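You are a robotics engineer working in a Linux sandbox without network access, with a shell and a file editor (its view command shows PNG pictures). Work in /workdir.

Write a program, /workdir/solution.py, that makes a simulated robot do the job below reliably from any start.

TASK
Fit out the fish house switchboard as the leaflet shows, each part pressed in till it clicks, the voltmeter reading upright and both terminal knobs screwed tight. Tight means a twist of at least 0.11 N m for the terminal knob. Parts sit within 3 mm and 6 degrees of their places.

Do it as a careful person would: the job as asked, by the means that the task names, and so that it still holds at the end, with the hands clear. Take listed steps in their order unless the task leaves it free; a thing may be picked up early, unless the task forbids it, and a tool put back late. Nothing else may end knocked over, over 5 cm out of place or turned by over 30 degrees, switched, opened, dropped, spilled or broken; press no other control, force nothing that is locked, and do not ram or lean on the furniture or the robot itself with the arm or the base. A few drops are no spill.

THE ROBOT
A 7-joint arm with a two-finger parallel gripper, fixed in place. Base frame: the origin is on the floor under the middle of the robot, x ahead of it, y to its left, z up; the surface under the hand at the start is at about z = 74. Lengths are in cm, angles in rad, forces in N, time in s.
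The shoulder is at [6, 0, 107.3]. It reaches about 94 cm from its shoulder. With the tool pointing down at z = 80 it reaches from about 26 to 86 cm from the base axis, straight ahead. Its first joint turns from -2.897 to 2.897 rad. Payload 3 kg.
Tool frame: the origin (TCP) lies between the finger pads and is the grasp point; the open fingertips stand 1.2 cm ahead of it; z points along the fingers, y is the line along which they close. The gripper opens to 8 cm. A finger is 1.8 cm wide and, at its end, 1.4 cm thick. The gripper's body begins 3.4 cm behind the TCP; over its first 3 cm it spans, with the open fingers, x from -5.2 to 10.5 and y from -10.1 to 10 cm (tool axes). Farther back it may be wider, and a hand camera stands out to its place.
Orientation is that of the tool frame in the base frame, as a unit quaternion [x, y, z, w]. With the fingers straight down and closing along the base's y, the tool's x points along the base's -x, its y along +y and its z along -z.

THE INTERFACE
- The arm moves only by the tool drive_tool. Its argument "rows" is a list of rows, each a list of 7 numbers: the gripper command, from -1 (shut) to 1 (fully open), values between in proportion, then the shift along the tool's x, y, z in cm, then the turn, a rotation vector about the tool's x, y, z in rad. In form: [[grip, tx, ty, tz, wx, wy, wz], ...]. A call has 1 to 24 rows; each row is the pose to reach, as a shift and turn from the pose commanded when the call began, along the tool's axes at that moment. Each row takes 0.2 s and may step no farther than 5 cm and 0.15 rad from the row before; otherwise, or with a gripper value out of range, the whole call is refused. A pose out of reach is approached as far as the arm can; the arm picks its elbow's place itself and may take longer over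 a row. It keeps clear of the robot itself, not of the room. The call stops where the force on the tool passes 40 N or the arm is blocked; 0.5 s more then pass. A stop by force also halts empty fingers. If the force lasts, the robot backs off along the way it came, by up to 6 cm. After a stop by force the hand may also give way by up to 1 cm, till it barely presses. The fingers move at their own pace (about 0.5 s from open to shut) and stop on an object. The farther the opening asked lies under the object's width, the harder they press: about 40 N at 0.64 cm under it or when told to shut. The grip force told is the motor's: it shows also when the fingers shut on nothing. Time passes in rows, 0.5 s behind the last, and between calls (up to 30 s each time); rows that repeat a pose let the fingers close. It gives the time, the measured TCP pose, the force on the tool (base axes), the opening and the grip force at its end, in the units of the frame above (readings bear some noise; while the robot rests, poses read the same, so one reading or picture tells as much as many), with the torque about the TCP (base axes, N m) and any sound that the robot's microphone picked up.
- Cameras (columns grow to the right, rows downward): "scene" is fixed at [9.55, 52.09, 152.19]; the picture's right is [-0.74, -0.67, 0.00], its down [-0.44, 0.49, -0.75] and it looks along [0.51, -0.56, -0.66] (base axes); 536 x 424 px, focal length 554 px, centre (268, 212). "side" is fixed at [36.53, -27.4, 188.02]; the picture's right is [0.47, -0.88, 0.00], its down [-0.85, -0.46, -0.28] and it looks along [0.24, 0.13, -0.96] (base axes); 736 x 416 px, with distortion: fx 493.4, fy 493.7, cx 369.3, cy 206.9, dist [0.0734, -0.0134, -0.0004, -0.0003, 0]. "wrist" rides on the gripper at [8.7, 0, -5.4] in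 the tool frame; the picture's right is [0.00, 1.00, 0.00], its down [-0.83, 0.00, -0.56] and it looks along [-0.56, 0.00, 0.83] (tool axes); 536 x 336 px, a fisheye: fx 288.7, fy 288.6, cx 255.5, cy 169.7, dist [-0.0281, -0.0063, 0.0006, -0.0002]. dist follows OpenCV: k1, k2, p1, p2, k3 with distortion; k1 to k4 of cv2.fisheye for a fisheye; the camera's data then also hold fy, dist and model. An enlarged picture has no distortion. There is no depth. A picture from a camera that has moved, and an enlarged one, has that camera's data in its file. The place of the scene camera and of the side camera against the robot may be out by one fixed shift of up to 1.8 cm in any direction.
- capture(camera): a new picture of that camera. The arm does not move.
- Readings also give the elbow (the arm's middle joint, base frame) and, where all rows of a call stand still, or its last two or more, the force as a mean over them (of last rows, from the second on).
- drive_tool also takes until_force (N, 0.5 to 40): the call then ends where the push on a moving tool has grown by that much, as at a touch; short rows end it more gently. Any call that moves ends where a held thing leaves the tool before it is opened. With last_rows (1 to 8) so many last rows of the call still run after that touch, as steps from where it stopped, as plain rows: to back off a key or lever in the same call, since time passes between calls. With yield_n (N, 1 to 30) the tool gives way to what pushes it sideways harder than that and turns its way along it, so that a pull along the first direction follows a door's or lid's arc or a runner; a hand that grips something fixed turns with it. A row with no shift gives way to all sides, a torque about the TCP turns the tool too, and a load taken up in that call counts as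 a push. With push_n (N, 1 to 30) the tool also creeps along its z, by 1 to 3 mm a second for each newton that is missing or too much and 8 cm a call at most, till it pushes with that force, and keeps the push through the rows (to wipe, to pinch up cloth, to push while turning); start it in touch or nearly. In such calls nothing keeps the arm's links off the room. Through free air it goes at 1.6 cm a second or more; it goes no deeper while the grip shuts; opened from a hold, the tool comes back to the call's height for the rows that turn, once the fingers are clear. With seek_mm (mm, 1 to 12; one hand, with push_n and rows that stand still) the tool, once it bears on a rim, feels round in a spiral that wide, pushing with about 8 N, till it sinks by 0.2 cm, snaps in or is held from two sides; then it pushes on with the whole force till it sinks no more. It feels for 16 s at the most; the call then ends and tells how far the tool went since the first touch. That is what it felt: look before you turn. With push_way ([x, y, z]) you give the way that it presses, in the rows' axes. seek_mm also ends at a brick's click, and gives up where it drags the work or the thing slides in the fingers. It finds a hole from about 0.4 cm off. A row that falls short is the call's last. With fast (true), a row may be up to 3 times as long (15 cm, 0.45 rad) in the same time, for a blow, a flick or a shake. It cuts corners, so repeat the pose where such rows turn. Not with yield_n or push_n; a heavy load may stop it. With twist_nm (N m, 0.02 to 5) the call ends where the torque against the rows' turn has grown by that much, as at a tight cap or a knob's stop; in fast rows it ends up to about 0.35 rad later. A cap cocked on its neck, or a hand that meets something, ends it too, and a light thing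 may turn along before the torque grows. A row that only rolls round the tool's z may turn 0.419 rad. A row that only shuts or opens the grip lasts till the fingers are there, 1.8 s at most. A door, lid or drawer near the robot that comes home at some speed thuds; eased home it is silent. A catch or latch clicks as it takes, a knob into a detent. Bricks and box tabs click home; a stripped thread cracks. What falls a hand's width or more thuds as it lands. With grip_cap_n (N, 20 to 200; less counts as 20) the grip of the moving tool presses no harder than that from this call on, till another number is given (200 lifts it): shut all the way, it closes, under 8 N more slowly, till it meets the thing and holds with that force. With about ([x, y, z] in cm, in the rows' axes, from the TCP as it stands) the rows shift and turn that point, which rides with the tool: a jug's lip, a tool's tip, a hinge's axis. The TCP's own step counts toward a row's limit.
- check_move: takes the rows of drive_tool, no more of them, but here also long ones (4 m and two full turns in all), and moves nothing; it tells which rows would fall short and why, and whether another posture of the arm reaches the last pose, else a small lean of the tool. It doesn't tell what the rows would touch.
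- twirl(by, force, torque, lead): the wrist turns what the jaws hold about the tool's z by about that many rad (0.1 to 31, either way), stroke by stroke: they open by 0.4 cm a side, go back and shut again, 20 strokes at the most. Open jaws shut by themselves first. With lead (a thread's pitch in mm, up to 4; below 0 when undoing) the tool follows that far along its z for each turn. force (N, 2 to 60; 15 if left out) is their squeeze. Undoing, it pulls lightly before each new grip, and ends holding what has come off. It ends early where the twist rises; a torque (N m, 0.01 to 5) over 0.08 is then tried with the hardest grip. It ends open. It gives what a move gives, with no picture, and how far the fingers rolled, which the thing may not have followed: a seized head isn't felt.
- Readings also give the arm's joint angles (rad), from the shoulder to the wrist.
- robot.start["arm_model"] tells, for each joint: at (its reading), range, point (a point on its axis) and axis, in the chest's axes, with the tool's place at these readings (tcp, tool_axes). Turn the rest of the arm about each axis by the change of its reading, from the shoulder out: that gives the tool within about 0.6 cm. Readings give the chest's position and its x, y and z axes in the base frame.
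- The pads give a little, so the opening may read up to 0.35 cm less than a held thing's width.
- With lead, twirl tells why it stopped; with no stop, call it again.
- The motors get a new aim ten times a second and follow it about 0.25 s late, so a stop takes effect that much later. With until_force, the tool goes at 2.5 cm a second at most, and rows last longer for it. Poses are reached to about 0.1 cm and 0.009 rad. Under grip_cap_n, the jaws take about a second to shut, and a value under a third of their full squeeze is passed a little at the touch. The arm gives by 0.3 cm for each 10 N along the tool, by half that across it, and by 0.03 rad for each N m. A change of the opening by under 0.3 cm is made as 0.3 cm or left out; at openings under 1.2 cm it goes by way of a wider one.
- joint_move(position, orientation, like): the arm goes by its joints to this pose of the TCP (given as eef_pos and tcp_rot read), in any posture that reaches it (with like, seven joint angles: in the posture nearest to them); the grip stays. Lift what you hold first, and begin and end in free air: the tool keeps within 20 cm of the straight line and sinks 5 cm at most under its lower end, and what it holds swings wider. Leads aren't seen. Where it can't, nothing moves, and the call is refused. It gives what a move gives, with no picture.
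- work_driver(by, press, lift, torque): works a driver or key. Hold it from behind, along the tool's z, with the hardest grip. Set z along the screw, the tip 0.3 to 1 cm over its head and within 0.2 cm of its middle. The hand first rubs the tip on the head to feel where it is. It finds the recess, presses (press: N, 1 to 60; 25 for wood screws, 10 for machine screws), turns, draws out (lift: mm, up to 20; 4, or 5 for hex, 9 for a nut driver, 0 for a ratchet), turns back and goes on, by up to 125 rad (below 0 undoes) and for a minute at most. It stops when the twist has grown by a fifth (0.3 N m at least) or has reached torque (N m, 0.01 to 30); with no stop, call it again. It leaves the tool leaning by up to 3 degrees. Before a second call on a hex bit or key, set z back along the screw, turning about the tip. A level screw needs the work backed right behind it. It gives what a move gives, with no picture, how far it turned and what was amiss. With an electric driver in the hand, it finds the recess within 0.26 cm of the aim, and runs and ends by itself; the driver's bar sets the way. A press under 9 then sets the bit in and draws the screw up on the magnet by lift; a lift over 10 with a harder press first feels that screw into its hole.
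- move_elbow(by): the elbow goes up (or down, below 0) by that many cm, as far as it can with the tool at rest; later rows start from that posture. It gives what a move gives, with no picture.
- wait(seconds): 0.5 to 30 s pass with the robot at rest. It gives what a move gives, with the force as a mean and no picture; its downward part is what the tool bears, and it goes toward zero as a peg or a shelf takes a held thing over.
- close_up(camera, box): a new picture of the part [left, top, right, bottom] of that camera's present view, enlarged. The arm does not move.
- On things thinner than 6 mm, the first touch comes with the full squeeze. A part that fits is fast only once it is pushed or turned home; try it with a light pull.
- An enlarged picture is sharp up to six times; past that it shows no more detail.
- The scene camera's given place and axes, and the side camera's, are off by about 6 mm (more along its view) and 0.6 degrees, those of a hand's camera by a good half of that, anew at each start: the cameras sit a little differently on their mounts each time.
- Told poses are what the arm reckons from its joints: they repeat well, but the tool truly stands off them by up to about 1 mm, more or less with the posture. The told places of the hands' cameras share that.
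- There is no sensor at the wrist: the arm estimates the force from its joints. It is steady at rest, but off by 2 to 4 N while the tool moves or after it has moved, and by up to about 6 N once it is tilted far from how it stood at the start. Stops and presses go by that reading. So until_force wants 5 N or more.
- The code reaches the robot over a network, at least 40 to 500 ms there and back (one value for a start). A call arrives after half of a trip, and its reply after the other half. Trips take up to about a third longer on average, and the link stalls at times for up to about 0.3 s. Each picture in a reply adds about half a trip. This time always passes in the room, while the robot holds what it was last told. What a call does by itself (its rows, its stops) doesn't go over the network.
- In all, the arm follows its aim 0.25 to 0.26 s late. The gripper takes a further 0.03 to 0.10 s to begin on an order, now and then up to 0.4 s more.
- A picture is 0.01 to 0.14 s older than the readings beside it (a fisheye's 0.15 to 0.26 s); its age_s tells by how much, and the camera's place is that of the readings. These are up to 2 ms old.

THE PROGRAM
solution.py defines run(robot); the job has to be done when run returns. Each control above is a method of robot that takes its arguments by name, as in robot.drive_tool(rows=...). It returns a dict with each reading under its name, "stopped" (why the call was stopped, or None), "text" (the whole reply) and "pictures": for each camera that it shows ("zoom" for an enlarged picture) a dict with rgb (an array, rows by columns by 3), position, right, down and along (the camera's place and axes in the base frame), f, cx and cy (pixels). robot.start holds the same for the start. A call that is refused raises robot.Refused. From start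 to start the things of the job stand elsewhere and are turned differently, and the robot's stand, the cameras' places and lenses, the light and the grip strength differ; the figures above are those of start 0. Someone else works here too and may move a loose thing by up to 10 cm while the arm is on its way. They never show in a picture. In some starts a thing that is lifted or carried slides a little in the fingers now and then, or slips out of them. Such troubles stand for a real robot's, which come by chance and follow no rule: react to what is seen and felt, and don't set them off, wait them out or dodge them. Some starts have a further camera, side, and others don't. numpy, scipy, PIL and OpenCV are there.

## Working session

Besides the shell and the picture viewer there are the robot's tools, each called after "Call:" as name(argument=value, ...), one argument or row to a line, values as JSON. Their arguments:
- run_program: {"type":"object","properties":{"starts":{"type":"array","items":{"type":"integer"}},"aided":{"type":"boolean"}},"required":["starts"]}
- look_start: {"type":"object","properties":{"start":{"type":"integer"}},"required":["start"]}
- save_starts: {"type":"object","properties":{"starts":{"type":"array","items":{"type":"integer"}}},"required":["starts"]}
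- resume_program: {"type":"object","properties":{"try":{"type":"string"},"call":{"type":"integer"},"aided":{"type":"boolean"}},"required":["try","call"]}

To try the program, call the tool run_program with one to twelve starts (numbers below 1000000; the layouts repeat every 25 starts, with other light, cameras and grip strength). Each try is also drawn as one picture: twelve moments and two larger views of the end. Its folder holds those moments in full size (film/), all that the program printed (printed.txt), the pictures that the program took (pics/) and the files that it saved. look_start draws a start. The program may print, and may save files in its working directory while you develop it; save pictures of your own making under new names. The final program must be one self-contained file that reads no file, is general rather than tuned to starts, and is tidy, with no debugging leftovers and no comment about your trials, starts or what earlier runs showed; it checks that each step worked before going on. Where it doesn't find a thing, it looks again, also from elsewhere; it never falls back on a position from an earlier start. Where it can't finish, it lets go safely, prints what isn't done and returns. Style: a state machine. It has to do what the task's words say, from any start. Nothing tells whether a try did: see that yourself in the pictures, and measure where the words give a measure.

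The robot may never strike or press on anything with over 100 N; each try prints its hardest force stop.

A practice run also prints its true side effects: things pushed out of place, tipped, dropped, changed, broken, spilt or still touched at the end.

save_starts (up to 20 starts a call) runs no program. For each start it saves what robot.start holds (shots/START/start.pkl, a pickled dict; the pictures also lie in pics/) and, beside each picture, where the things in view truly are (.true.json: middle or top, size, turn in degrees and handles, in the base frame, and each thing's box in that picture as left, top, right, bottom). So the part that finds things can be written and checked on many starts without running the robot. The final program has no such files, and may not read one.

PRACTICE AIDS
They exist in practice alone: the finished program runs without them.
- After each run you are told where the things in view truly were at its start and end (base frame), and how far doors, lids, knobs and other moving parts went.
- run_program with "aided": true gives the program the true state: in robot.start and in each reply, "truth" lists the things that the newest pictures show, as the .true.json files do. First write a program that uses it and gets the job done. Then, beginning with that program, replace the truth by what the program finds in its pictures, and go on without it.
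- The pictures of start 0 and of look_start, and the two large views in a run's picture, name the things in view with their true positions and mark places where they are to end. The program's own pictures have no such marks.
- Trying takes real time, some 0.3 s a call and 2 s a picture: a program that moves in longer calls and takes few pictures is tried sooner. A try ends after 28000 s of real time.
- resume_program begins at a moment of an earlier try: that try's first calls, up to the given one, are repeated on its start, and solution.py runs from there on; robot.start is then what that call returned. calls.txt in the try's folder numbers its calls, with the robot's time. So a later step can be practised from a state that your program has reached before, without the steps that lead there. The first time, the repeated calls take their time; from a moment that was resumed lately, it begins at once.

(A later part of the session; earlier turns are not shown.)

```bash
cd /workdir && wc -l src/*.py && cat src/j_job.py
```

```text
   201 src/a_geom.py
   203 src/b_models.py
   360 src/c_vision.py
   107 src/d_arm.py
   156 src/e_hand.py
   212 src/f_room.py
   271 src/g_finding.py
   324 src/h_planner.py
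   154 src/i_scout.py
   435 src/j_job.py
  2423 total


# ---------------------------------------------------------------- the job

BENCH_HEIGHT = 74.0
FIRST_VIEW, FIRST_BEARINGS = leaning((37, 0, BENCH_HEIGHT + 32), 180, 10), (0, -40, 40, -20, 20)
CALIBRATION_VIEWS = ((-14, 180, 50), (14, 180, 0), (14, 90, 0), (-14, 90, 50))
JOURNEYS_A_STEP, SEARCHES_A_STEP, LOOKS_A_STEP = 40, 3, 250
SEARCH_SIDES = (None, None, 90, 270)
TOUCH, UPRIGHT = 10.0, 2.5
THREAD_PITCH, LEAST_TURN, MOST_TURN, KNOB_TWIST, LAST_TWIST = 1.0, 20.0, 120.0, 0.17, 0.35
SLOT_OFFSETS = [(0, y) for y in (0, 0.07, -0.07, 0.14, -0.14, 0.22, -0.22)] + [
    (x, y) for y in (0, 0.09, -0.09) for x in (0.12, -0.12)] + [(0, 0.31), (0, -0.31)]
SEAT_OFFSETS = [(0, 0)] + [
    tuple(r * turn(Z, yaw)[:2, 0]) for r in (0.16, 0.32) for yaw in (0, 180, 90, 270, 45, 225, 135, 315)]


class State(Enum):
    FIND_BOARD = auto()
    CALIBRATE = auto()
    SURVEY = auto()
    CHOOSE = auto()
    APPROACH = auto()
    GRASP = auto()
    DRAG = auto()
    CARRY = auto()
    SET_DOWN = auto()
    STAND_IN_RACK = auto()
    ALIGN = auto()
    INSERT = auto()
    TURN_UPRIGHT = auto()
    PRESS = auto()
    PRESS_ON_TOP = auto()
    SCREW = auto()
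    CHECK = auto()
    PUT_BACK = auto()
    RECOVER = auto()
    FINISH = auto()
    DONE = auto()


class Job:
    """The state machine. Each state has a method of its name, which returns the next state."""

    def __init__(self, robot):
        self.robot, self.hand = robot, Hand(robot)
        self.room = self.pilot = self.planner = self.scout = None
        self.bearings = list(FIRST_BEARINGS)
        self.transfer = self.held = self.seated = None
        self.journeys = self.searches = self.looks = 0
        self.is_fast = False

    def run(self, state=State.FIND_BOARD):
        """Goes from state to state. A refused call, or a picture that yields no pose, leads to a recovery."""
        while state is not State.DONE:
            try:
                state = getattr(self, state.name.lower())()
            except (self.robot.Refused, ValueError, cv2.error):
                state = {State.RECOVER: State.FINISH, State.FINISH: State.DONE}.get(state, State.RECOVER)
        for kind, _ in STEPS[len(self.room.fitted) if self.room else 0:]:
            print("Not fitted:", kind.name)

    @property
    def kind(self):
        return self.transfer.part.kind

    @property
    def load(self):
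        return Blocks(moved(self.kind.hull, self.held), LONGEST_SLIDE / 3)

    def holding(self):
        return self.held is not None and self.hand.opening > 0.2

    def travel(self, goals):
        """Goes to the first of the poses to which there is a way, and tells whether the hand arrived."""
        hand, world, load = self.hand, self.room.obstacles(), None if self.held is None else self.load
        shunned = self.room.holes() if load and self.kind.family in ("fuse", "knob") else None
        for goal in goals[:4]:
            stops = self.pilot.route(goal, world, load, shunned)
            if stops:
                up, over = stops[0][0], stops[-1][0]
                return ((up[2, 3] <= hand.aim[2, 3] or hand.glide_to(up))
                        and all(hand.swing_to(*stop) for stop in stops[1:])
                        and (over[2, 3] <= goal[2, 3] or hand.glide_to(goal)))
        return False

    def let_go(self, opening):
        """Takes the push off the part, opens the jaws and rises clear."""
        hand = self.hand
        hand.ease()
        hand.set_jaws(opening)
        self.held = None
        hand.move(raised(hand.aim, self.kind.top + 1.5))

    # ---- getting to know the room

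    def find_board(self):
        hand = self.hand
        if not self.bearings:
            return State.FINISH
        aloft = pose(hand.arm.shoulder * (1, 1, 0)) @ turn(Z, self.bearings.pop(0)) @ FIRST_VIEW
        hand.swing_to(aloft, hand.arm.solve(aloft)[0][0])
        view = hand.look()
        hand.lens.seating, hand.lens.gains = np.eye(4), bench_balance(view.raw)
        board = find_board(view, BENCH_HEIGHT)
        if board is None:
            return State.FIND_BOARD
        self.room = Room(board)
        self.pilot, self.scout = Pilot(hand, self.room), Scout(hand, self.room)
        self.planner = Planner(self.pilot)
        return State.CALIBRATE

    def calibrate(self):
        hand, room, views = self.hand, self.room, []
        for x, facing, tilt in CALIBRATION_VIEWS:
            target = apply(room.board, (x, 0, 0))
            if self.travel(self.pilot.viewpoints(target, 24, facing, [tilt])):
                views.append(hand.look(apply(room.board, (x / 2, 0, 0)), 17))
        if len(views) < 3 or min(calibrate(hand.lens, room, views, reach, 0.5) for reach in (1.2, 0.3)) < 0.7:
            self.room = None
            return State.FIND_BOARD
        hand.lens.gains = np.median([bench_balance(view.raw) for view in views], 0)
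        self.scout.plan_search(NEAR_SPOTS, 36)
        return State.SURVEY

    def survey(self):
        """Follows one lead after another. It searches the whole bench for what is missing, the more if that is due."""
        scout = self.scout
        lead = scout.next_lead()
        self.looks += 1
        if self.looks > LOOKS_A_STEP:
            return State.CHOOSE
        if lead is None:
            if scout.knows_all() or self.searches >= (1 if scout.knows_next() else SEARCHES_A_STEP):
                return State.CHOOSE
            self.searches += 1
            scout.plan_search(ALL_SPOTS, 24 + 4 * self.searches, board_too=True)
            return State.SURVEY
        self.hand.command_jaws(FULL_OPENING)
        facing = 180 if self.room.leaflet is None else SEARCH_SIDES[self.searches]
        if self.travel(self.pilot.viewpoints(*lead, facing=facing)):
            scout.take_stock(lead[0])
        return State.SURVEY

    # ---- taking a part

    def choose(self):
        room = self.room
        if len(room.fitted) == len(STEPS) or self.journeys >= JOURNEYS_A_STEP or room.rack is None:
            return State.FINISH
        kind, seat = STEPS[len(room.fitted)]
        self.journeys += 1
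        self.transfer = self.planner.next_journey([part for part in room.loose if part.kind is kind], room.board @ seat)
        if self.transfer:
            return State.APPROACH
        if self.searches >= SEARCHES_A_STEP:
            return State.FINISH
        room.loose.clear()
        self.searches += 1
        self.scout.plan_search(NEAR_SPOTS, 32)
        return State.SURVEY

    def approach(self):
        """Hovers over the part and makes sure that it is still as the plan has it."""
        transfer = self.transfer
        planned, grasp = transfer.part, transfer.grasp
        self.hand.command_jaws(grasp.opening)
        if not self.travel(self.pilot.hover(grasp.tool[None])):
            return self.back_off()
        part = self.scout.look_again(planned)
        if part is None:
            self.scout.look_round(planned.middle)
            return State.SURVEY
        change = part.pose @ inverse(planned.pose)
        if (part.kind is not planned.kind or np.linalg.norm(part.middle - planned.middle) > 0.6
                or np.linalg.norm(as_six(change)[3:]) > 0.1):
            return State.CHOOSE
        transfer.part, grasp.tool = part, change @ grasp.tool
        transfer.goal = change @ transfer.goal if transfer.onto == "drag" else transfer.goal
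        return State.DRAG if transfer.onto == "drag" else State.GRASP

    def grasp(self):
        hand, part, grasp = self.hand, self.transfer.part, self.transfer.grasp
        feels_floor = FINGER_BLOCKS.lowest(grasp.tool[None])[0] < part.floor + 0.1
        if not hand.glide_to(self.pilot.hover(grasp.tool[None])[0]):
            return self.back_off()
        touched = not hand.glide_to(raised(grasp.tool, 0.25 * feels_floor), 1.0, until_force=TOUCH)
        if feels_floor and not touched:
            touched = hand.feel_down(grasp.tool[2, 3] - 0.65, 0.45)
        miss = hand.pose[:3, 3] - grasp.tool[:3, 3]
        if np.linalg.norm(miss[:2]) > 0.3 or abs(miss[2]) > 0.25:
            return self.back_off()
        floor_error = miss[2] * feels_floor
        if touched:
            hand.move(raised(grasp.tool, miss[2] + (0.02 if feels_floor else 0.1)))
        hand.set_jaws(0, gently=part.kind.family == "fuse" and self.transfer.onto == "bench")
        if hand.opening < 0.25 or (grasp.width and not -0.4 < hand.opening - grasp.width < 0.15):
            hand.set_jaws(grasp.opening)
            return self.back_off()
        self.held = centred(inverse(hand.pose) @ raised(part.pose, floor_error), part.kind, grasp.width)
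        self.room.loose.remove(part)
        is_at_goal = np.linalg.norm((part.pose - self.transfer.goal)[:3, 3]) < part.kind.entry
        is_on_its_stud = is_at_goal and self.transfer.onto == "board" and part.kind.family == "knob"
        return State.SCREW if is_on_its_stud else State.CARRY

    def drag(self):
        hand, transfer = self.hand, self.transfer
        tool = transfer.grasp.tool
        if (hand.glide_to(self.pilot.hover(tool[None])[0]) and hand.glide_to(raised(tool, 0.4), 1.0, until_force=TOUCH)
                and hand.feel_down(tool[2, 3] - 1.0, 0.3)):
            hand.move(pose((*hand.aim[:2, 3], hand.pose[2, 3] - 0.4), hand.aim[:3, :3]), 0.25)
            hand.move(pose((transfer.goal - transfer.part.pose)[:3, 3]) @ hand.aim, 0.5, until_force=2 * TOUCH)
        self.planner.tried.append(transfer.part.middle)
        return self.back_off()

    def back_off(self):
        """Rises from a part that the jaws didn't take, and has its surroundings looked at anew."""
        self.planner.failed.append(self.transfer.grasp.tool)
        self.hand.move(self.pilot.hover(self.hand.aim[None])[0])
        if self.transfer.part in self.room.loose:
            self.room.loose.remove(self.transfer.part)
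        self.scout.look_round(self.transfer.part.middle)
        return State.SURVEY

    def carry(self):
        hand, transfer = self.hand, self.transfer
        hand.move(self.pilot.hover(hand.aim[None], self.load)[0])
        tool = transfer.goal @ inverse(self.held)
        over = (self.pilot.hover(tool[None], self.load)[0] if transfer.onto == "bench"
                else raised(tool, self.kind.entry + LONGEST_SLIDE))
        arrived = self.holding() and self.travel([over])
        if not self.holding():
            return State.RECOVER
        if not arrived:
            return State.PUT_BACK
        return {"bench": State.SET_DOWN, "rack": State.STAND_IN_RACK, "board": State.ALIGN}[transfer.onto]

    # ---- putting it down

    def set_down(self):
        hand, transfer = self.hand, self.transfer
        tool = transfer.goal @ inverse(self.held)
        if not hand.move(raised(tool, 0.3), 1.0, until_force=TOUCH):
            hand.feel_down(tool[2, 3] - 0.9, 0.55)
        if not self.holding():
            return State.RECOVER
        if hand.pose[2, 3] > tool[2, 3] + LONGEST_SLIDE:
            self.planner.taken.append(transfer.goal[:3, 3])
            return State.PUT_BACK
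        self.let_go(transfer.grasp.opening)
        part = Part(self.kind, transfer.goal)
        self.planner.tried.append(part.middle)
        if part.is_at_rest:
            self.room.loose.append(part)
        else:
            self.scout.look_round(part.middle)
        return State.SURVEY if self.scout.leads else State.CHOOSE

    def put_back(self):
        """Picks a free spot of the bench for a part that can't go where it was meant to."""
        self.journeys += 1
        self.hand.move(self.pilot.hover(self.hand.aim[None], self.load)[0])
        transfer = self.planner.putting_back(self.transfer, self.held)
        if transfer is None or self.journeys > JOURNEYS_A_STEP + 3:
            return State.RECOVER
        self.transfer = transfer
        return State.CARRY

    def lower(self, tool, offset):
        """Lowers the part, a little off a tool pose, till something bears it. Tells how far over that pose it stays."""
        hand, kind = self.hand, self.kind
        trial = pose(self.transfer.goal[:3, :2] @ offset) @ tool
        clear = raised(trial, kind.entry + 0.3)
        risen = raised(hand.aim, max(0, clear[2, 3] - hand.aim[2, 3]))
        hand.drive([risen, *straight(risen, clear), clear, *straight(clear, raised(trial, kind.entry - 0.5), 0.2)])
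        if self.holding() and hand.pose[2, 3] - tool[2, 3] < kind.entry - 0.06:
            hand.sink(tool[2, 3] + kind.catch + 0.08)
        return hand.pose[2, 3] - tool[2, 3]

    def probe(self, tool, offsets):
        """Tries one offset after another, and tells whether the part sank in instead of bearing on a rim.

        A part that stays only a little over its catch counts as sunk in where it stays clearly higher beside that spot.
        """
        kind, heights = self.kind, {}
        for offset in offsets:
            heights[offset] = self.lower(tool, offset)
            if not self.holding():
                return False
            if heights[offset] < kind.entry - min(0.7, (kind.entry - kind.catch) / 2):
                return True
            best = min(heights, key=heights.get)
            if self.transfer.onto == "board" and heights[best] < min(max(heights.values()) - 0.11, kind.catch + 0.25):
                if best == offset or self.lower(tool, best) < heights[best] + 0.05:
                    return self.holding()
                del heights[best]
        return False

    def stand_in_rack(self):
        """Makes sure that the fuse hasn't slid and that the rack hasn't moved, and sets the fuse into its slot."""
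        slot = self.transfer.goal[:3, 3]
        view = self.hand.look(slot, 7)
        held, support = seen_in_hand(view, self.kind, self.held)
        if support > 0.6 and np.linalg.norm((held - self.held)[:3, 3]) > 0.3:
            self.held = held
        _, fit = refine(RACK, [view], self.room.rack, on_a_level(0.5, 3), 0.4,
                        blockers=lambda _: moved(self.kind.solids, view.tool @ self.held))
        if fit.support < 0.35 or not self.probe(self.transfer.goal @ inverse(self.held), SLOT_OFFSETS):
            self.scout.look_round(slot)
            return State.PUT_BACK if self.holding() else State.RECOVER
        self.let_go(self.transfer.grasp.opening)
        self.room.loose.append(Part(self.kind, self.transfer.goal))
        return State.CHOOSE

    # ---- fitting it

    def align(self):
        """Measures, in one picture, how the part sits in the jaws and where its seat is."""
        hand, kind, transfer = self.hand, self.kind, self.transfer
        view = hand.look(apply(hand.aim @ self.held, (0, 0, -0.5 - kind.depth / 2)), kind.radius + 2)
        held, support = seen_in_hand(view, kind, self.held)
        if support > 0.5:
            self.held = held
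        elif kind.family not in ("fuse", "cover"):
            return State.PUT_BACK
        if np.linalg.norm((self.held - transfer.held)[:3, 3]) > 0.5:
            return State.PUT_BACK
        in_the_way = moved(kind.solids, view.tool @ self.held) + [s for part in self.room.fitted for s in part.hull]
        spot = apply(inverse(self.room.board), transfer.goal[:3, 3])
        board, fit = refine(BOARD, [view], self.room.board, [0.07, 0.07, 0.04, 0.001, 0.001, 0.002], 0.15,
                            middle=spot, blockers=lambda _: in_the_way)
        goal = board @ inverse(self.room.board) @ transfer.goal if fit.support > 0.5 else transfer.goal
        self.seated = goal @ inverse(self.held)
        return State.INSERT if self.has_room(self.seated) else State.PUT_BACK

    def has_room(self, seated):
        return self.pilot.hand_gaps(raised(seated, 0.45)[None], self.hand.opening, self.room.obstacles())[0] > 0.05

    def insert(self):
        self.hand.clicked = False
        if not self.probe(self.seated, SEAT_OFFSETS):
            return State.PUT_BACK if self.holding() else State.RECOVER
        if self.kind.family == "knob":
            return State.SCREW
        return State.TURN_UPRIGHT if self.kind.is_round and self.kind.repeat else State.PRESS

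    def turn_upright(self):
        """Looks at the face of a round part that lies in its hole, and turns it till it reads upright."""
        hand, kind = self.hand, self.kind
        wanted = raised(self.transfer.goal, kind.catch)
        hand.ease()
        view = hand.look(apply(wanted, kind.top * Z), kind.radius + 1)
        others = self.scout.solids_near(wanted[:3, 3])
        found, support = settle(view, kind, wanted, on_a_level(0.15, 10, 0.2), 0.2, others)
        lacking = (heading(wanted[:3, 0]) - heading(found[:3, 0]) + kind.repeat / 2) % kind.repeat - kind.repeat / 2
        if not self.holding():
            return State.RECOVER
        if abs(lacking) < UPRIGHT or support < 0.5:
            return State.PRESS
        self.journeys += 1
        turned = about(hand.aim, apply(inverse(hand.aim), found[:3, 3]), [0, 0, 0, 0, 0, np.radians(lacking)])
        if self.journeys < JOURNEYS_A_STEP and self.has_room(turned) and hand.glide_to(turned):
            return State.TURN_UPRIGHT
        return State.PUT_BACK

    def press(self):
        self.is_fast = self.hand.press()
        self.let_go(self.transfer.grasp.width + RELEASE)
        return State.CHECK if self.is_fast else State.PRESS_ON_TOP

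    def press_on_top(self):
        """Presses with the shut fingertips, which bear more than a grip does."""
        hand, goal = self.hand, self.transfer.goal
        touching = pose(apply(goal, (self.kind.top + TIP) * Z), hand.aim[:3, :3])
        hand.move(raised(touching, self.kind.entry + 1))
        hand.set_jaws(0)
        hand.feel_down(touching[2, 3] - 0.5, 0.5)
        self.is_fast = hand.press()
        hand.move(raised(touching, self.kind.entry + 1))
        return State.CHECK

    def screw(self):
        """Turns the knob till the twist rises twice in a row, then once firmly. One that binds early is undone."""
        hand, turned, binds = self.hand, 0.0, 0
        start = hand.pose[:3, 3]
        hand.move(raised(hand.aim, start[2] - hand.aim[2, 3] - 0.15))
        while binds < 2 and turned < MOST_TURN and hand.opening > 1:
            rolled, bound = hand.twirl(15, KNOB_TWIST, THREAD_PITCH)
            turned, binds = turned + max(rolled, 1), (binds + 1) * bound
            hand.move(pose(start - min(turned * THREAD_PITCH / (20 * np.pi), self.kind.catch) * Z, hand.aim[:3, :3]))
        self.is_fast = binds == 2 and turned > LEAST_TURN
        if self.is_fast:
            hand.tighten(32, LAST_TWIST)
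        elif hand.opening > 1:
            hand.twirl(-min(turned + 3, 25), LAST_TWIST, THREAD_PITCH)
        self.let_go(self.transfer.grasp.opening)
        return State.CHECK

    def check(self):
        """Counts a part as fitted only if it clicked or went tight. Any other is taken up again."""
        if self.is_fast:
            self.room.fitted.append(Part(self.kind, self.transfer.goal))
            self.journeys = self.searches = self.looks = 0
            self.planner.failed.clear()
            self.planner.tried.clear()
        else:
            self.room.loose.append(Part(self.kind, raised(self.transfer.goal, self.kind.catch)))
        return State.CHOOSE

    # ---- when things go wrong, and at the end

    def recover(self):
        """Lays down what the hand may hold, and has the part looked for round the hand."""
        hand = self.hand
        self.journeys += 1
        if self.room is None:
            return State.FIND_BOARD
        hand.aim = hand.pose
        if self.holding():
            height = self.load.lowest(hand.aim[None])[0] - self.room.bench
            hand.move(raised(hand.aim, -height - 0.5), 0.5, until_force=TOUCH)
            self.let_go(self.transfer.grasp.opening)
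        self.held = None
        self.scout.look_round(hand.pose[:3, 3])
        return State.SURVEY if self.journeys < JOURNEYS_A_STEP else State.FINISH

    def finish(self):
        self.hand.command_jaws(FULL_OPENING)
        if self.room:
            self.travel(self.pilot.viewpoints(self.room.on_bench(0, -16), 36))
        return State.DONE


def run(robot):
    Job(robot).run()
```

```bash
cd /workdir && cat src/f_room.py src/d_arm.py
```

```text
# ---------------------------------------------------------------- the room

@dataclass(eq=False)
class Part:
    kind: Kind
    pose: np.ndarray

    @property
    def middle(self):
        return apply(self.pose, self.kind.middle)

    @property
    def slant(self):
        return angle_between(self.pose[:3, 2], Z)

    @property
    def floor(self):
        return apply(self.pose, self.kind.points)[:, 2].min()

    @property
    def is_at_rest(self):
        return any(abs(self.slant - angle_between(rest[:3, 2], Z)) < 4 for rest in self.kind.rests)

    @property
    def hull(self):
        return moved(self.kind.hull, self.pose)

    @property
    def solids(self):
        return moved(self.kind.solids, self.pose)


@dataclass
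class Room:
    """What is known of the bench and of all that is on it."""
    board: np.ndarray
    leaflet: np.ndarray = None
    rack: np.ndarray = None
    loose: list = field(default_factory=list)
    fitted: list = field(default_factory=list)

    @property
    def bench(self):
        return self.board[2, 3] - BOARD_HEIGHT

    def on_bench(self, x, y, height=0.0):
        return np.array([*apply(self.board, (x, y, 0))[:2], self.bench + height])

    def is_over_board(self, point):
        x, y, z = apply(inverse(self.board), point)
        return abs(x) < BOARD_SIZE[0] / 2 and abs(y) < BOARD_SIZE[1] / 2 and z > -0.5

    def is_on_rack(self, part):
        return part.floor > self.bench + 0.5 and not self.is_over_board(part.middle)

    def is_in_slot(self, part):
        slots = [] if self.rack is None else apply(self.rack, [(*slot, 0) for slot in RACK_SLOTS])
        return (part.kind.family == "fuse" and part.slant < 25
                and any(np.linalg.norm(slot - part.pose[:3, 3]) < 0.5 for slot in slots))

    def bears(self, part):
        """Whether the part would rest on what is under it, and not fall through a hole."""
        drop = cast(self.fixtures(), part.middle + 50 * Z, -Z[None])[1][0] - 50
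        under = max(self.bench, part.middle[2] - drop)
        spot = apply(inverse(self.board), part.middle)[:2]
        to_hole = np.linalg.norm(spot - (ROUND_HOLES + ROCKER_HOLES), axis=1).min()
        falls = part.kind.radius < 1.5 and to_hole < 0.9 and under < self.board[2, 3] + 2 * RIM_HEIGHT
        return (abs(part.floor - under) < 0.4 and not falls) or self.is_in_slot(part)

    def open_seats(self, kind):
        """The free seats into which a part of this kind may fall."""
        return [self.board @ seat for other, seat in STEPS[len(self.fitted):] if other.family == kind.family]

    def levels_at(self, view, point):
        """The heights on which a thing may rest that shows at this point."""
        if self.is_over_board(point):
            return ([self.board[2, 3], self.board[2, 3] + SOCKET_HEIGHT]
                    + [part.floor + COVER.top for part in self.fitted if part.kind is COVER])
        rack_top = self.bench + RACK_HEIGHT
        over = view.on_level(view.project(point), rack_top)
        bounds = np.add(RACK_SIZE, 3)[[0, 1, 1]] / 2
        near_rack = self.rack is not None and (np.abs(apply(inverse(self.rack), over)) < bounds).all()
        return [self.bench] + [rack_top, rack_top - FUSES["red"].depth] * bool(near_rack)

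    def fixtures(self, rack=True):
        """All that stays where it is. Till the leaflet is found, it is taken to stand right behind the board."""
        guesses = [self.board @ pose((x, 12, -BOARD_HEIGHT)) for x in (-12, 12)]
        solids = moved(BOARD, self.board)
        for leaflet in guesses if self.leaflet is None else [self.leaflet]:
            solids += moved(LEAFLET + EASEL, leaflet)
        solids += moved(RACK, self.rack) if rack and self.rack is not None else []
        return solids + [solid for part in self.fitted for solid in part.hull]

    def obstacles(self, without=()):
        loose = [solid for part in self.loose if part not in without for solid in part.hull]
        return Blocks(self.fixtures() + moved(WALLS, self.board) + loose)

    def holes(self):
        """The air over the half of the board that has holes in it, into which a small part could fall."""
        return Blocks([box((COLUMNS[1], 0), (17, 18), 0, 40, "any").moved(self.board)])


# ---------------------------------------------------------------- ways through the room

BODY_BLOCKS, FINGER_BLOCKS = Blocks(HAND_BODY, 0.1), Blocks(fingers(0))
ROLL_SPARE, OVER_PARTS = 0.16, 5.2
LIFTS, BULGES = (0, 2, 4, 7, 11, 16, 23), (0, 6, -6, 12, -12, 20, -20, 30, -30)


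class Pilot:
    """Finds poses and paths in which the arm keeps clear of the room."""

    def __init__(self, hand, room):
        self.hand, self.arm, self.room = hand, hand.arm, room

    def hand_gaps(self, tools, openings, world):
        boxes = np.tile(FINGER_BLOCKS.poses, (len(tools), 1, 1, 1))
        boxes[:, :, 1, 3] += np.sign(boxes[:, :, 1, 3]) * np.reshape(openings, (-1, 1)) / 2
        return np.min([world.gaps(tools[:, None] @ boxes, FINGER_BLOCKS.halves), world.gaps_to(BODY_BLOCKS, tools),
                       BODY_BLOCKS.lowest(tools) - self.room.bench + 0.2], 0)

    def links_clear(self, joints, world):
        links, halves = self.arm.links(joints)
        lowest = links[:, 0, 2, 3] - np.abs(links[:, 0, 2, :3]) @ halves[0]
        return (world.gaps(links, halves) > 0.8) & (lowest > self.room.bench + 0.5)

    def arm_fits(self, tools, world):
        """Whether the arm reaches each pose, with some play left in its wrist and its links clear of the room."""
        joints, reached = self.arm.solve(tools)
        reached &= (joints[:, 6] > self.arm.low[6] + ROLL_SPARE) & (joints[:, 6] < self.arm.high[6] - ROLL_SPARE)
        reached &= (joints[:, 5] > WRIST_BEND + 0.04) & (np.abs(joints[:, 4]) < WRIST_SWIVEL - 0.1)
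        return reached & self.links_clear(joints, world)

    def hover(self, tools, load=None):
        """The poses right over these in which the hand and its load pass over any loose part."""
        lowest = np.min([blocks.lowest(tools) for blocks in (FINGER_BLOCKS, BODY_BLOCKS, load) if blocks], 0)
        return poses_from(tools[:, :3, 3] + np.outer(np.maximum(self.room.bench + OVER_PARTS - lowest, 2.5), Z),
                          tools[:, :3, :3])

    def ways_to(self, goal):
        """Lists of stops, each a pose with its joint angles, the shortest list first.

        The first stop lies right over the hand and the last right over the goal. One more may bow the way to a side.
        """
        arm, start = self.arm, self.hand.aim
        tops = min(start[2, 3], goal[2, 3]) + np.array(LIFTS)
        ups, overs = (np.array([raised(end, max(0, top - end[2, 3])) for top in tops]) for end in (start, goal))
        (firsts, _), (lasts, reached) = arm.solve(ups, self.hand.joints), arm.solve(overs)
        means, aside = (firsts + lasts) / 2, unit(np.cross(Z, (goal - start)[:3, 3]))
        ways = [(LIFTS[i], [(ups[i], firsts[i]), (overs[i], lasts[i])]) for i in np.flatnonzero(reached)]
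        halfway, axes = (ups[:, :3, 3] + overs[:, :3, 3]) / 2, arm.forward(means)[0][:, :3, :3]
        middles = np.concatenate([poses_from(halfway + bulge * aside, axes) for bulge in BULGES])
        between, passed = arm.solve(middles, np.tile(means, (len(BULGES), 1)))
        for k in np.flatnonzero(passed & np.tile(reached, len(BULGES))):
            bulge, i = BULGES[k // len(LIFTS)], k % len(LIFTS)
            ways.append((LIFTS[i] + 5 + 0.3 * abs(bulge),
                         [(ups[i], firsts[i]), (middles[k], between[k]), (overs[i], lasts[i])]))
        return [stops for _, stops in sorted(ways, key=lambda way: way[0])]

    def keeps_near_line(self, stops):
        """Whether each swing stays as near to the straight line as the robot asks for."""
        for (start, first), (end, last) in zip(stops, stops[1:]):
            places = self.arm.forward(np.linspace(first, last, 9))[0][:, :3, 3]
            if (np.linalg.norm(places - np.linspace(start[:3, 3], end[:3, 3], 9), axis=1).max() > 16
                    or places[:, 2].min() < min(start[2, 3], end[2, 3]) - 4):
                return False
        return True

    def route(self, goal, world, load=None, shunned=None):
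        """The stops on a short clear way to the goal, or None. The load also keeps out of the shunned blocks."""
        ways, opening = self.ways_to(goal), max(self.hand.opening, self.hand.asked)
        at_ends = self.hand_gaps(np.array([self.hand.aim, goal]), opening, world).min()
        for margin in (1.2, np.clip(at_ends - 0.1, 0.05, 0.4)):
            for stops in ways:
                joints = self.arm.sweep([angles for _, angles in stops])
                tools = self.arm.forward(joints)[0]
                lowest = min(blocks.lowest(tools).min() for blocks in (FINGER_BLOCKS, BODY_BLOCKS, load) if blocks)
                if lowest < self.room.bench + OVER_PARTS - 0.7:
                    continue
                gaps = self.hand_gaps(tools, opening, world)
                if load:
                    gaps = np.minimum(gaps, world.gaps_to(load, tools))
                if load and shunned and margin > 1:
                    gaps = np.minimum(gaps, shunned.gaps_to(load, tools) + margin)
                if gaps.min() >= margin and self.links_clear(joints, world).all() and self.keeps_near_line(stops):
                    return stops
        return None

    def efforts(self, tools, start=None):
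        """How much of a journey it is to each pose, roughly in seconds."""
        start = self.hand.aim if start is None else start
        return (np.abs(self.arm.roll_for(tools) - self.arm.roll_for(start[None])) * 1.5
                + np.arccos(np.clip(tools[:, :3, 2] @ start[:3, 2], -1, 1))
                + np.linalg.norm(tools[:, :3, 3] - start[:3, 3], axis=1) / 22)

    def viewpoints(self, target, distance, facing=None, tilts=(0, 24, 45)):
        """Poses from which the camera looks down on a point, the handiest first."""
        tools, costs = [], []
        for side, tilt in itertools.product(range(0, 360, 30), tilts):
            tool = leaning((0, 0, 0), side + heading(target - self.arm.shoulder), tilt)
            camera = tool @ CAMERA_MOUNT @ turn(X, 10)
            eye = target - distance * camera[:3, 2]
            blocked = cast(self.room.fixtures(), eye, camera[None, :3, 2])[1][0] < distance - 2
            tools.append(pose(eye - camera[:3, 3]) @ tool)
            off_side = 0 if facing is None else abs(wrapped(side - facing))
            costs.append(abs(tilt - 24) / 15 + 20 * blocked + off_side / 3)
        tools, world = np.array(tools), self.room.obstacles()
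        good = (self.hand_gaps(tools, FULL_OPENING, world) > 2) & self.arm_fits(tools, world)
        order = np.argsort(costs + self.efforts(tools))
        return list(tools[order[good[order]]])


# ---------------------------------------------------------------- the arm's kinematics

TOOL_DOWN = np.diag([-1.0, 1.0, -1.0])

# The elbow and the wrist stay bent by this much (rad), since the arm may flip over where they are straight.
ELBOW_BEND, WRIST_BEND, WRIST_SWIVEL = 0.5, 0.22, 2.0
ARM_LENGTH, WRIST_BEHIND, WRIST_ASIDE = 72.2, 20.7, 8.8
LEVERS = np.array([75, 75, 40, 55, 22, 25, 12])


def twist_of(axes):
    """The heading (rad) that tool axes have once their lean from straight down is taken out."""
    along = axes[:, :, 2]
    lean = unit(np.cross(-Z, along)) * np.arccos(np.clip(-along[:, 2], -1, 1))[:, None]
    level = Rotation.from_rotvec(-lean).as_matrix() @ axes
    return np.arctan2(-level[:, 1, 0], -level[:, 0, 0])


def leaning(place, facing, tilt):
    """A tool pose whose camera lies on the side of that heading, and whose fingers are swung that way by the tilt."""
    return pose(place) @ turn(Z, facing + 180) @ pose(axes=TOOL_DOWN) @ turn(Y, tilt)


class Kinematics:
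    """Forward and inverse kinematics for many poses at once."""

    def __init__(self, start):
        model = start["arm_model"]
        chest = pose(start["chest position"], np.transpose(start["chest axes"]))
        self.at = np.array(model["at"])
        self.low, self.high = np.transpose(model["range"])
        self.points = apply(chest, model["point"])
        self.axes = unit(np.array(model["axis"]) @ chest[:3, :3].T)
        self.tool = chest @ pose(model["tcp"], np.transpose(model["tool_axes"]))
        self.shoulder = self.points[0]
        self.skew = np.array([np.cross(np.eye(3), axis) for axis in self.axes])

    def forward(self, joints):
        """Tool poses, and each joint's point and axis."""
        count = len(joints)
        turned, shift = np.tile(np.eye(3), (count, 1, 1)), np.zeros((count, 3))
        points, axes = np.zeros((2, count, 7, 3))
        for j, skew in enumerate(self.skew):
            points[:, j], axes[:, j] = turned @ self.points[j] + shift, turned @ self.axes[j]
            angle = (joints[:, j] - self.at[j])[:, None, None]
            turned = turned @ (np.eye(3) + np.sin(angle) * skew + (1 - np.cos(angle)) * (skew @ skew))
            shift = points[:, j] - turned @ self.points[j]
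        return poses_from(shift, turned) @ self.tool, points, axes

    def bearing(self, places):
        offset = np.asarray(places).reshape(-1, 3) - self.shoulder
        return np.arctan2(offset[:, 1], offset[:, 0])

    def roll_for(self, targets):
        """The last joint's angle that goes with each pose's heading, within that joint's range."""
        middle = (self.low[6] + self.high[6]) / 2
        roll = self.bearing(targets[:, :3, 3]) - twist_of(targets[:, :3, :3])
        return (roll - middle + np.pi) % (2 * np.pi) - np.pi + middle

    def within_span(self, targets):
        """A quick test of whether the arm is long enough for each pose."""
        back = ((self.shoulder - targets[:, :3, 3])[:, None] @ targets[:, :3, :3])[:, 0]
        return np.hypot(np.hypot(back[:, 0], back[:, 1]) - WRIST_ASIDE, back[:, 2] + WRIST_BEHIND) < ARM_LENGTH

    def solve(self, targets, near=None):
        """Elbow-up joint angles for the poses, near given ones if there are any, and whether each pose is reached."""
        targets = np.asarray(targets).reshape(-1, 4, 4)
        if near is None:
            near = np.tile([0, 0.4, 0, 1.6, 0, 1.1, 0], (len(targets), 1))
            near[:, 0], near[:, 6] = self.bearing(targets[:, :3, 3]), self.roll_for(targets)
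        low, high = self.low + 0.1, self.high - 0.1
        low[3], low[4], high[4], low[5] = ELBOW_BEND, -WRIST_SWIVEL, WRIST_SWIVEL, WRIST_BEND
        joints = np.clip(np.broadcast_to(near, (len(targets), 7)), low, high)
        for step in range(45):
            tools, points, axes = self.forward(joints)
            miss = np.c_[(targets[:, :3, 3] - tools[:, :3, 3]) / 30,
                         Rotation.from_matrix(targets[:, :3, :3] @ tools[:, :3, :3].transpose(0, 2, 1)).as_rotvec()]
            jacobian = np.concatenate([np.cross(axes, tools[:, None, :3, 3] - points) / 30, axes], 2)
            free = np.where((joints <= low) | (joints >= high), 0.05, 1.0)[:, :, None]
            ease = np.zeros_like(joints)
            ease[:, 2] = -0.3 * joints[:, 2] * (step < 35)
            wanted = miss - (ease[:, :, None] * jacobian).sum(1)
            normal = jacobian.transpose(0, 2, 1) @ (free * jacobian) + (2e-2 if step < 15 else 1e-3) * np.eye(6)
            change = ((free * jacobian) @ np.linalg.solve(normal, wanted[:, :, None]))[:, :, 0] + ease
            joints = np.clip(joints + change * np.minimum(1, 0.3 / np.abs(change).max(1, initial=1e-9))[:, None],
                             low, high)
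        reached = (np.linalg.norm(miss[:, :3], axis=1) < 0.12 / 30) & (np.linalg.norm(miss[:, 3:], axis=1) < 0.01)
        return joints, reached & (np.abs(joints[:, 2]) < 0.3)

    @staticmethod
    def sweep(stops):
        """Closely spaced joint angles on the way from each set of joint angles to the next."""
        return np.vstack([np.linspace(a, b, 3 + int(np.linalg.norm((b - a) * LEVERS) / 2.5))
                          for a, b in zip(stops, stops[1:])])

    def links(self, joints):
        """Boxes that cover the forearm and the wrist: their poses and half sizes."""
        _, points, axes = self.forward(joints)
        elbow, wrist, across = points[:, 3], points[:, 5], axes[:, 5]
        level = unit(np.cross(across, Z + 1e-3 * X))
        forearm = unit(elbow - wrist)
        beside = unit(np.cross(forearm, across))
        poses = [poses_from(wrist, np.stack([across, level, np.cross(across, level)], 2)),
                 poses_from((elbow + wrist) / 2, np.stack([np.cross(beside, forearm), beside, forearm], 2))]
        return np.stack(poses, 1), np.array([(12.0, 5.2, 5.4), (9.0, 6.5, 17.0)])
```

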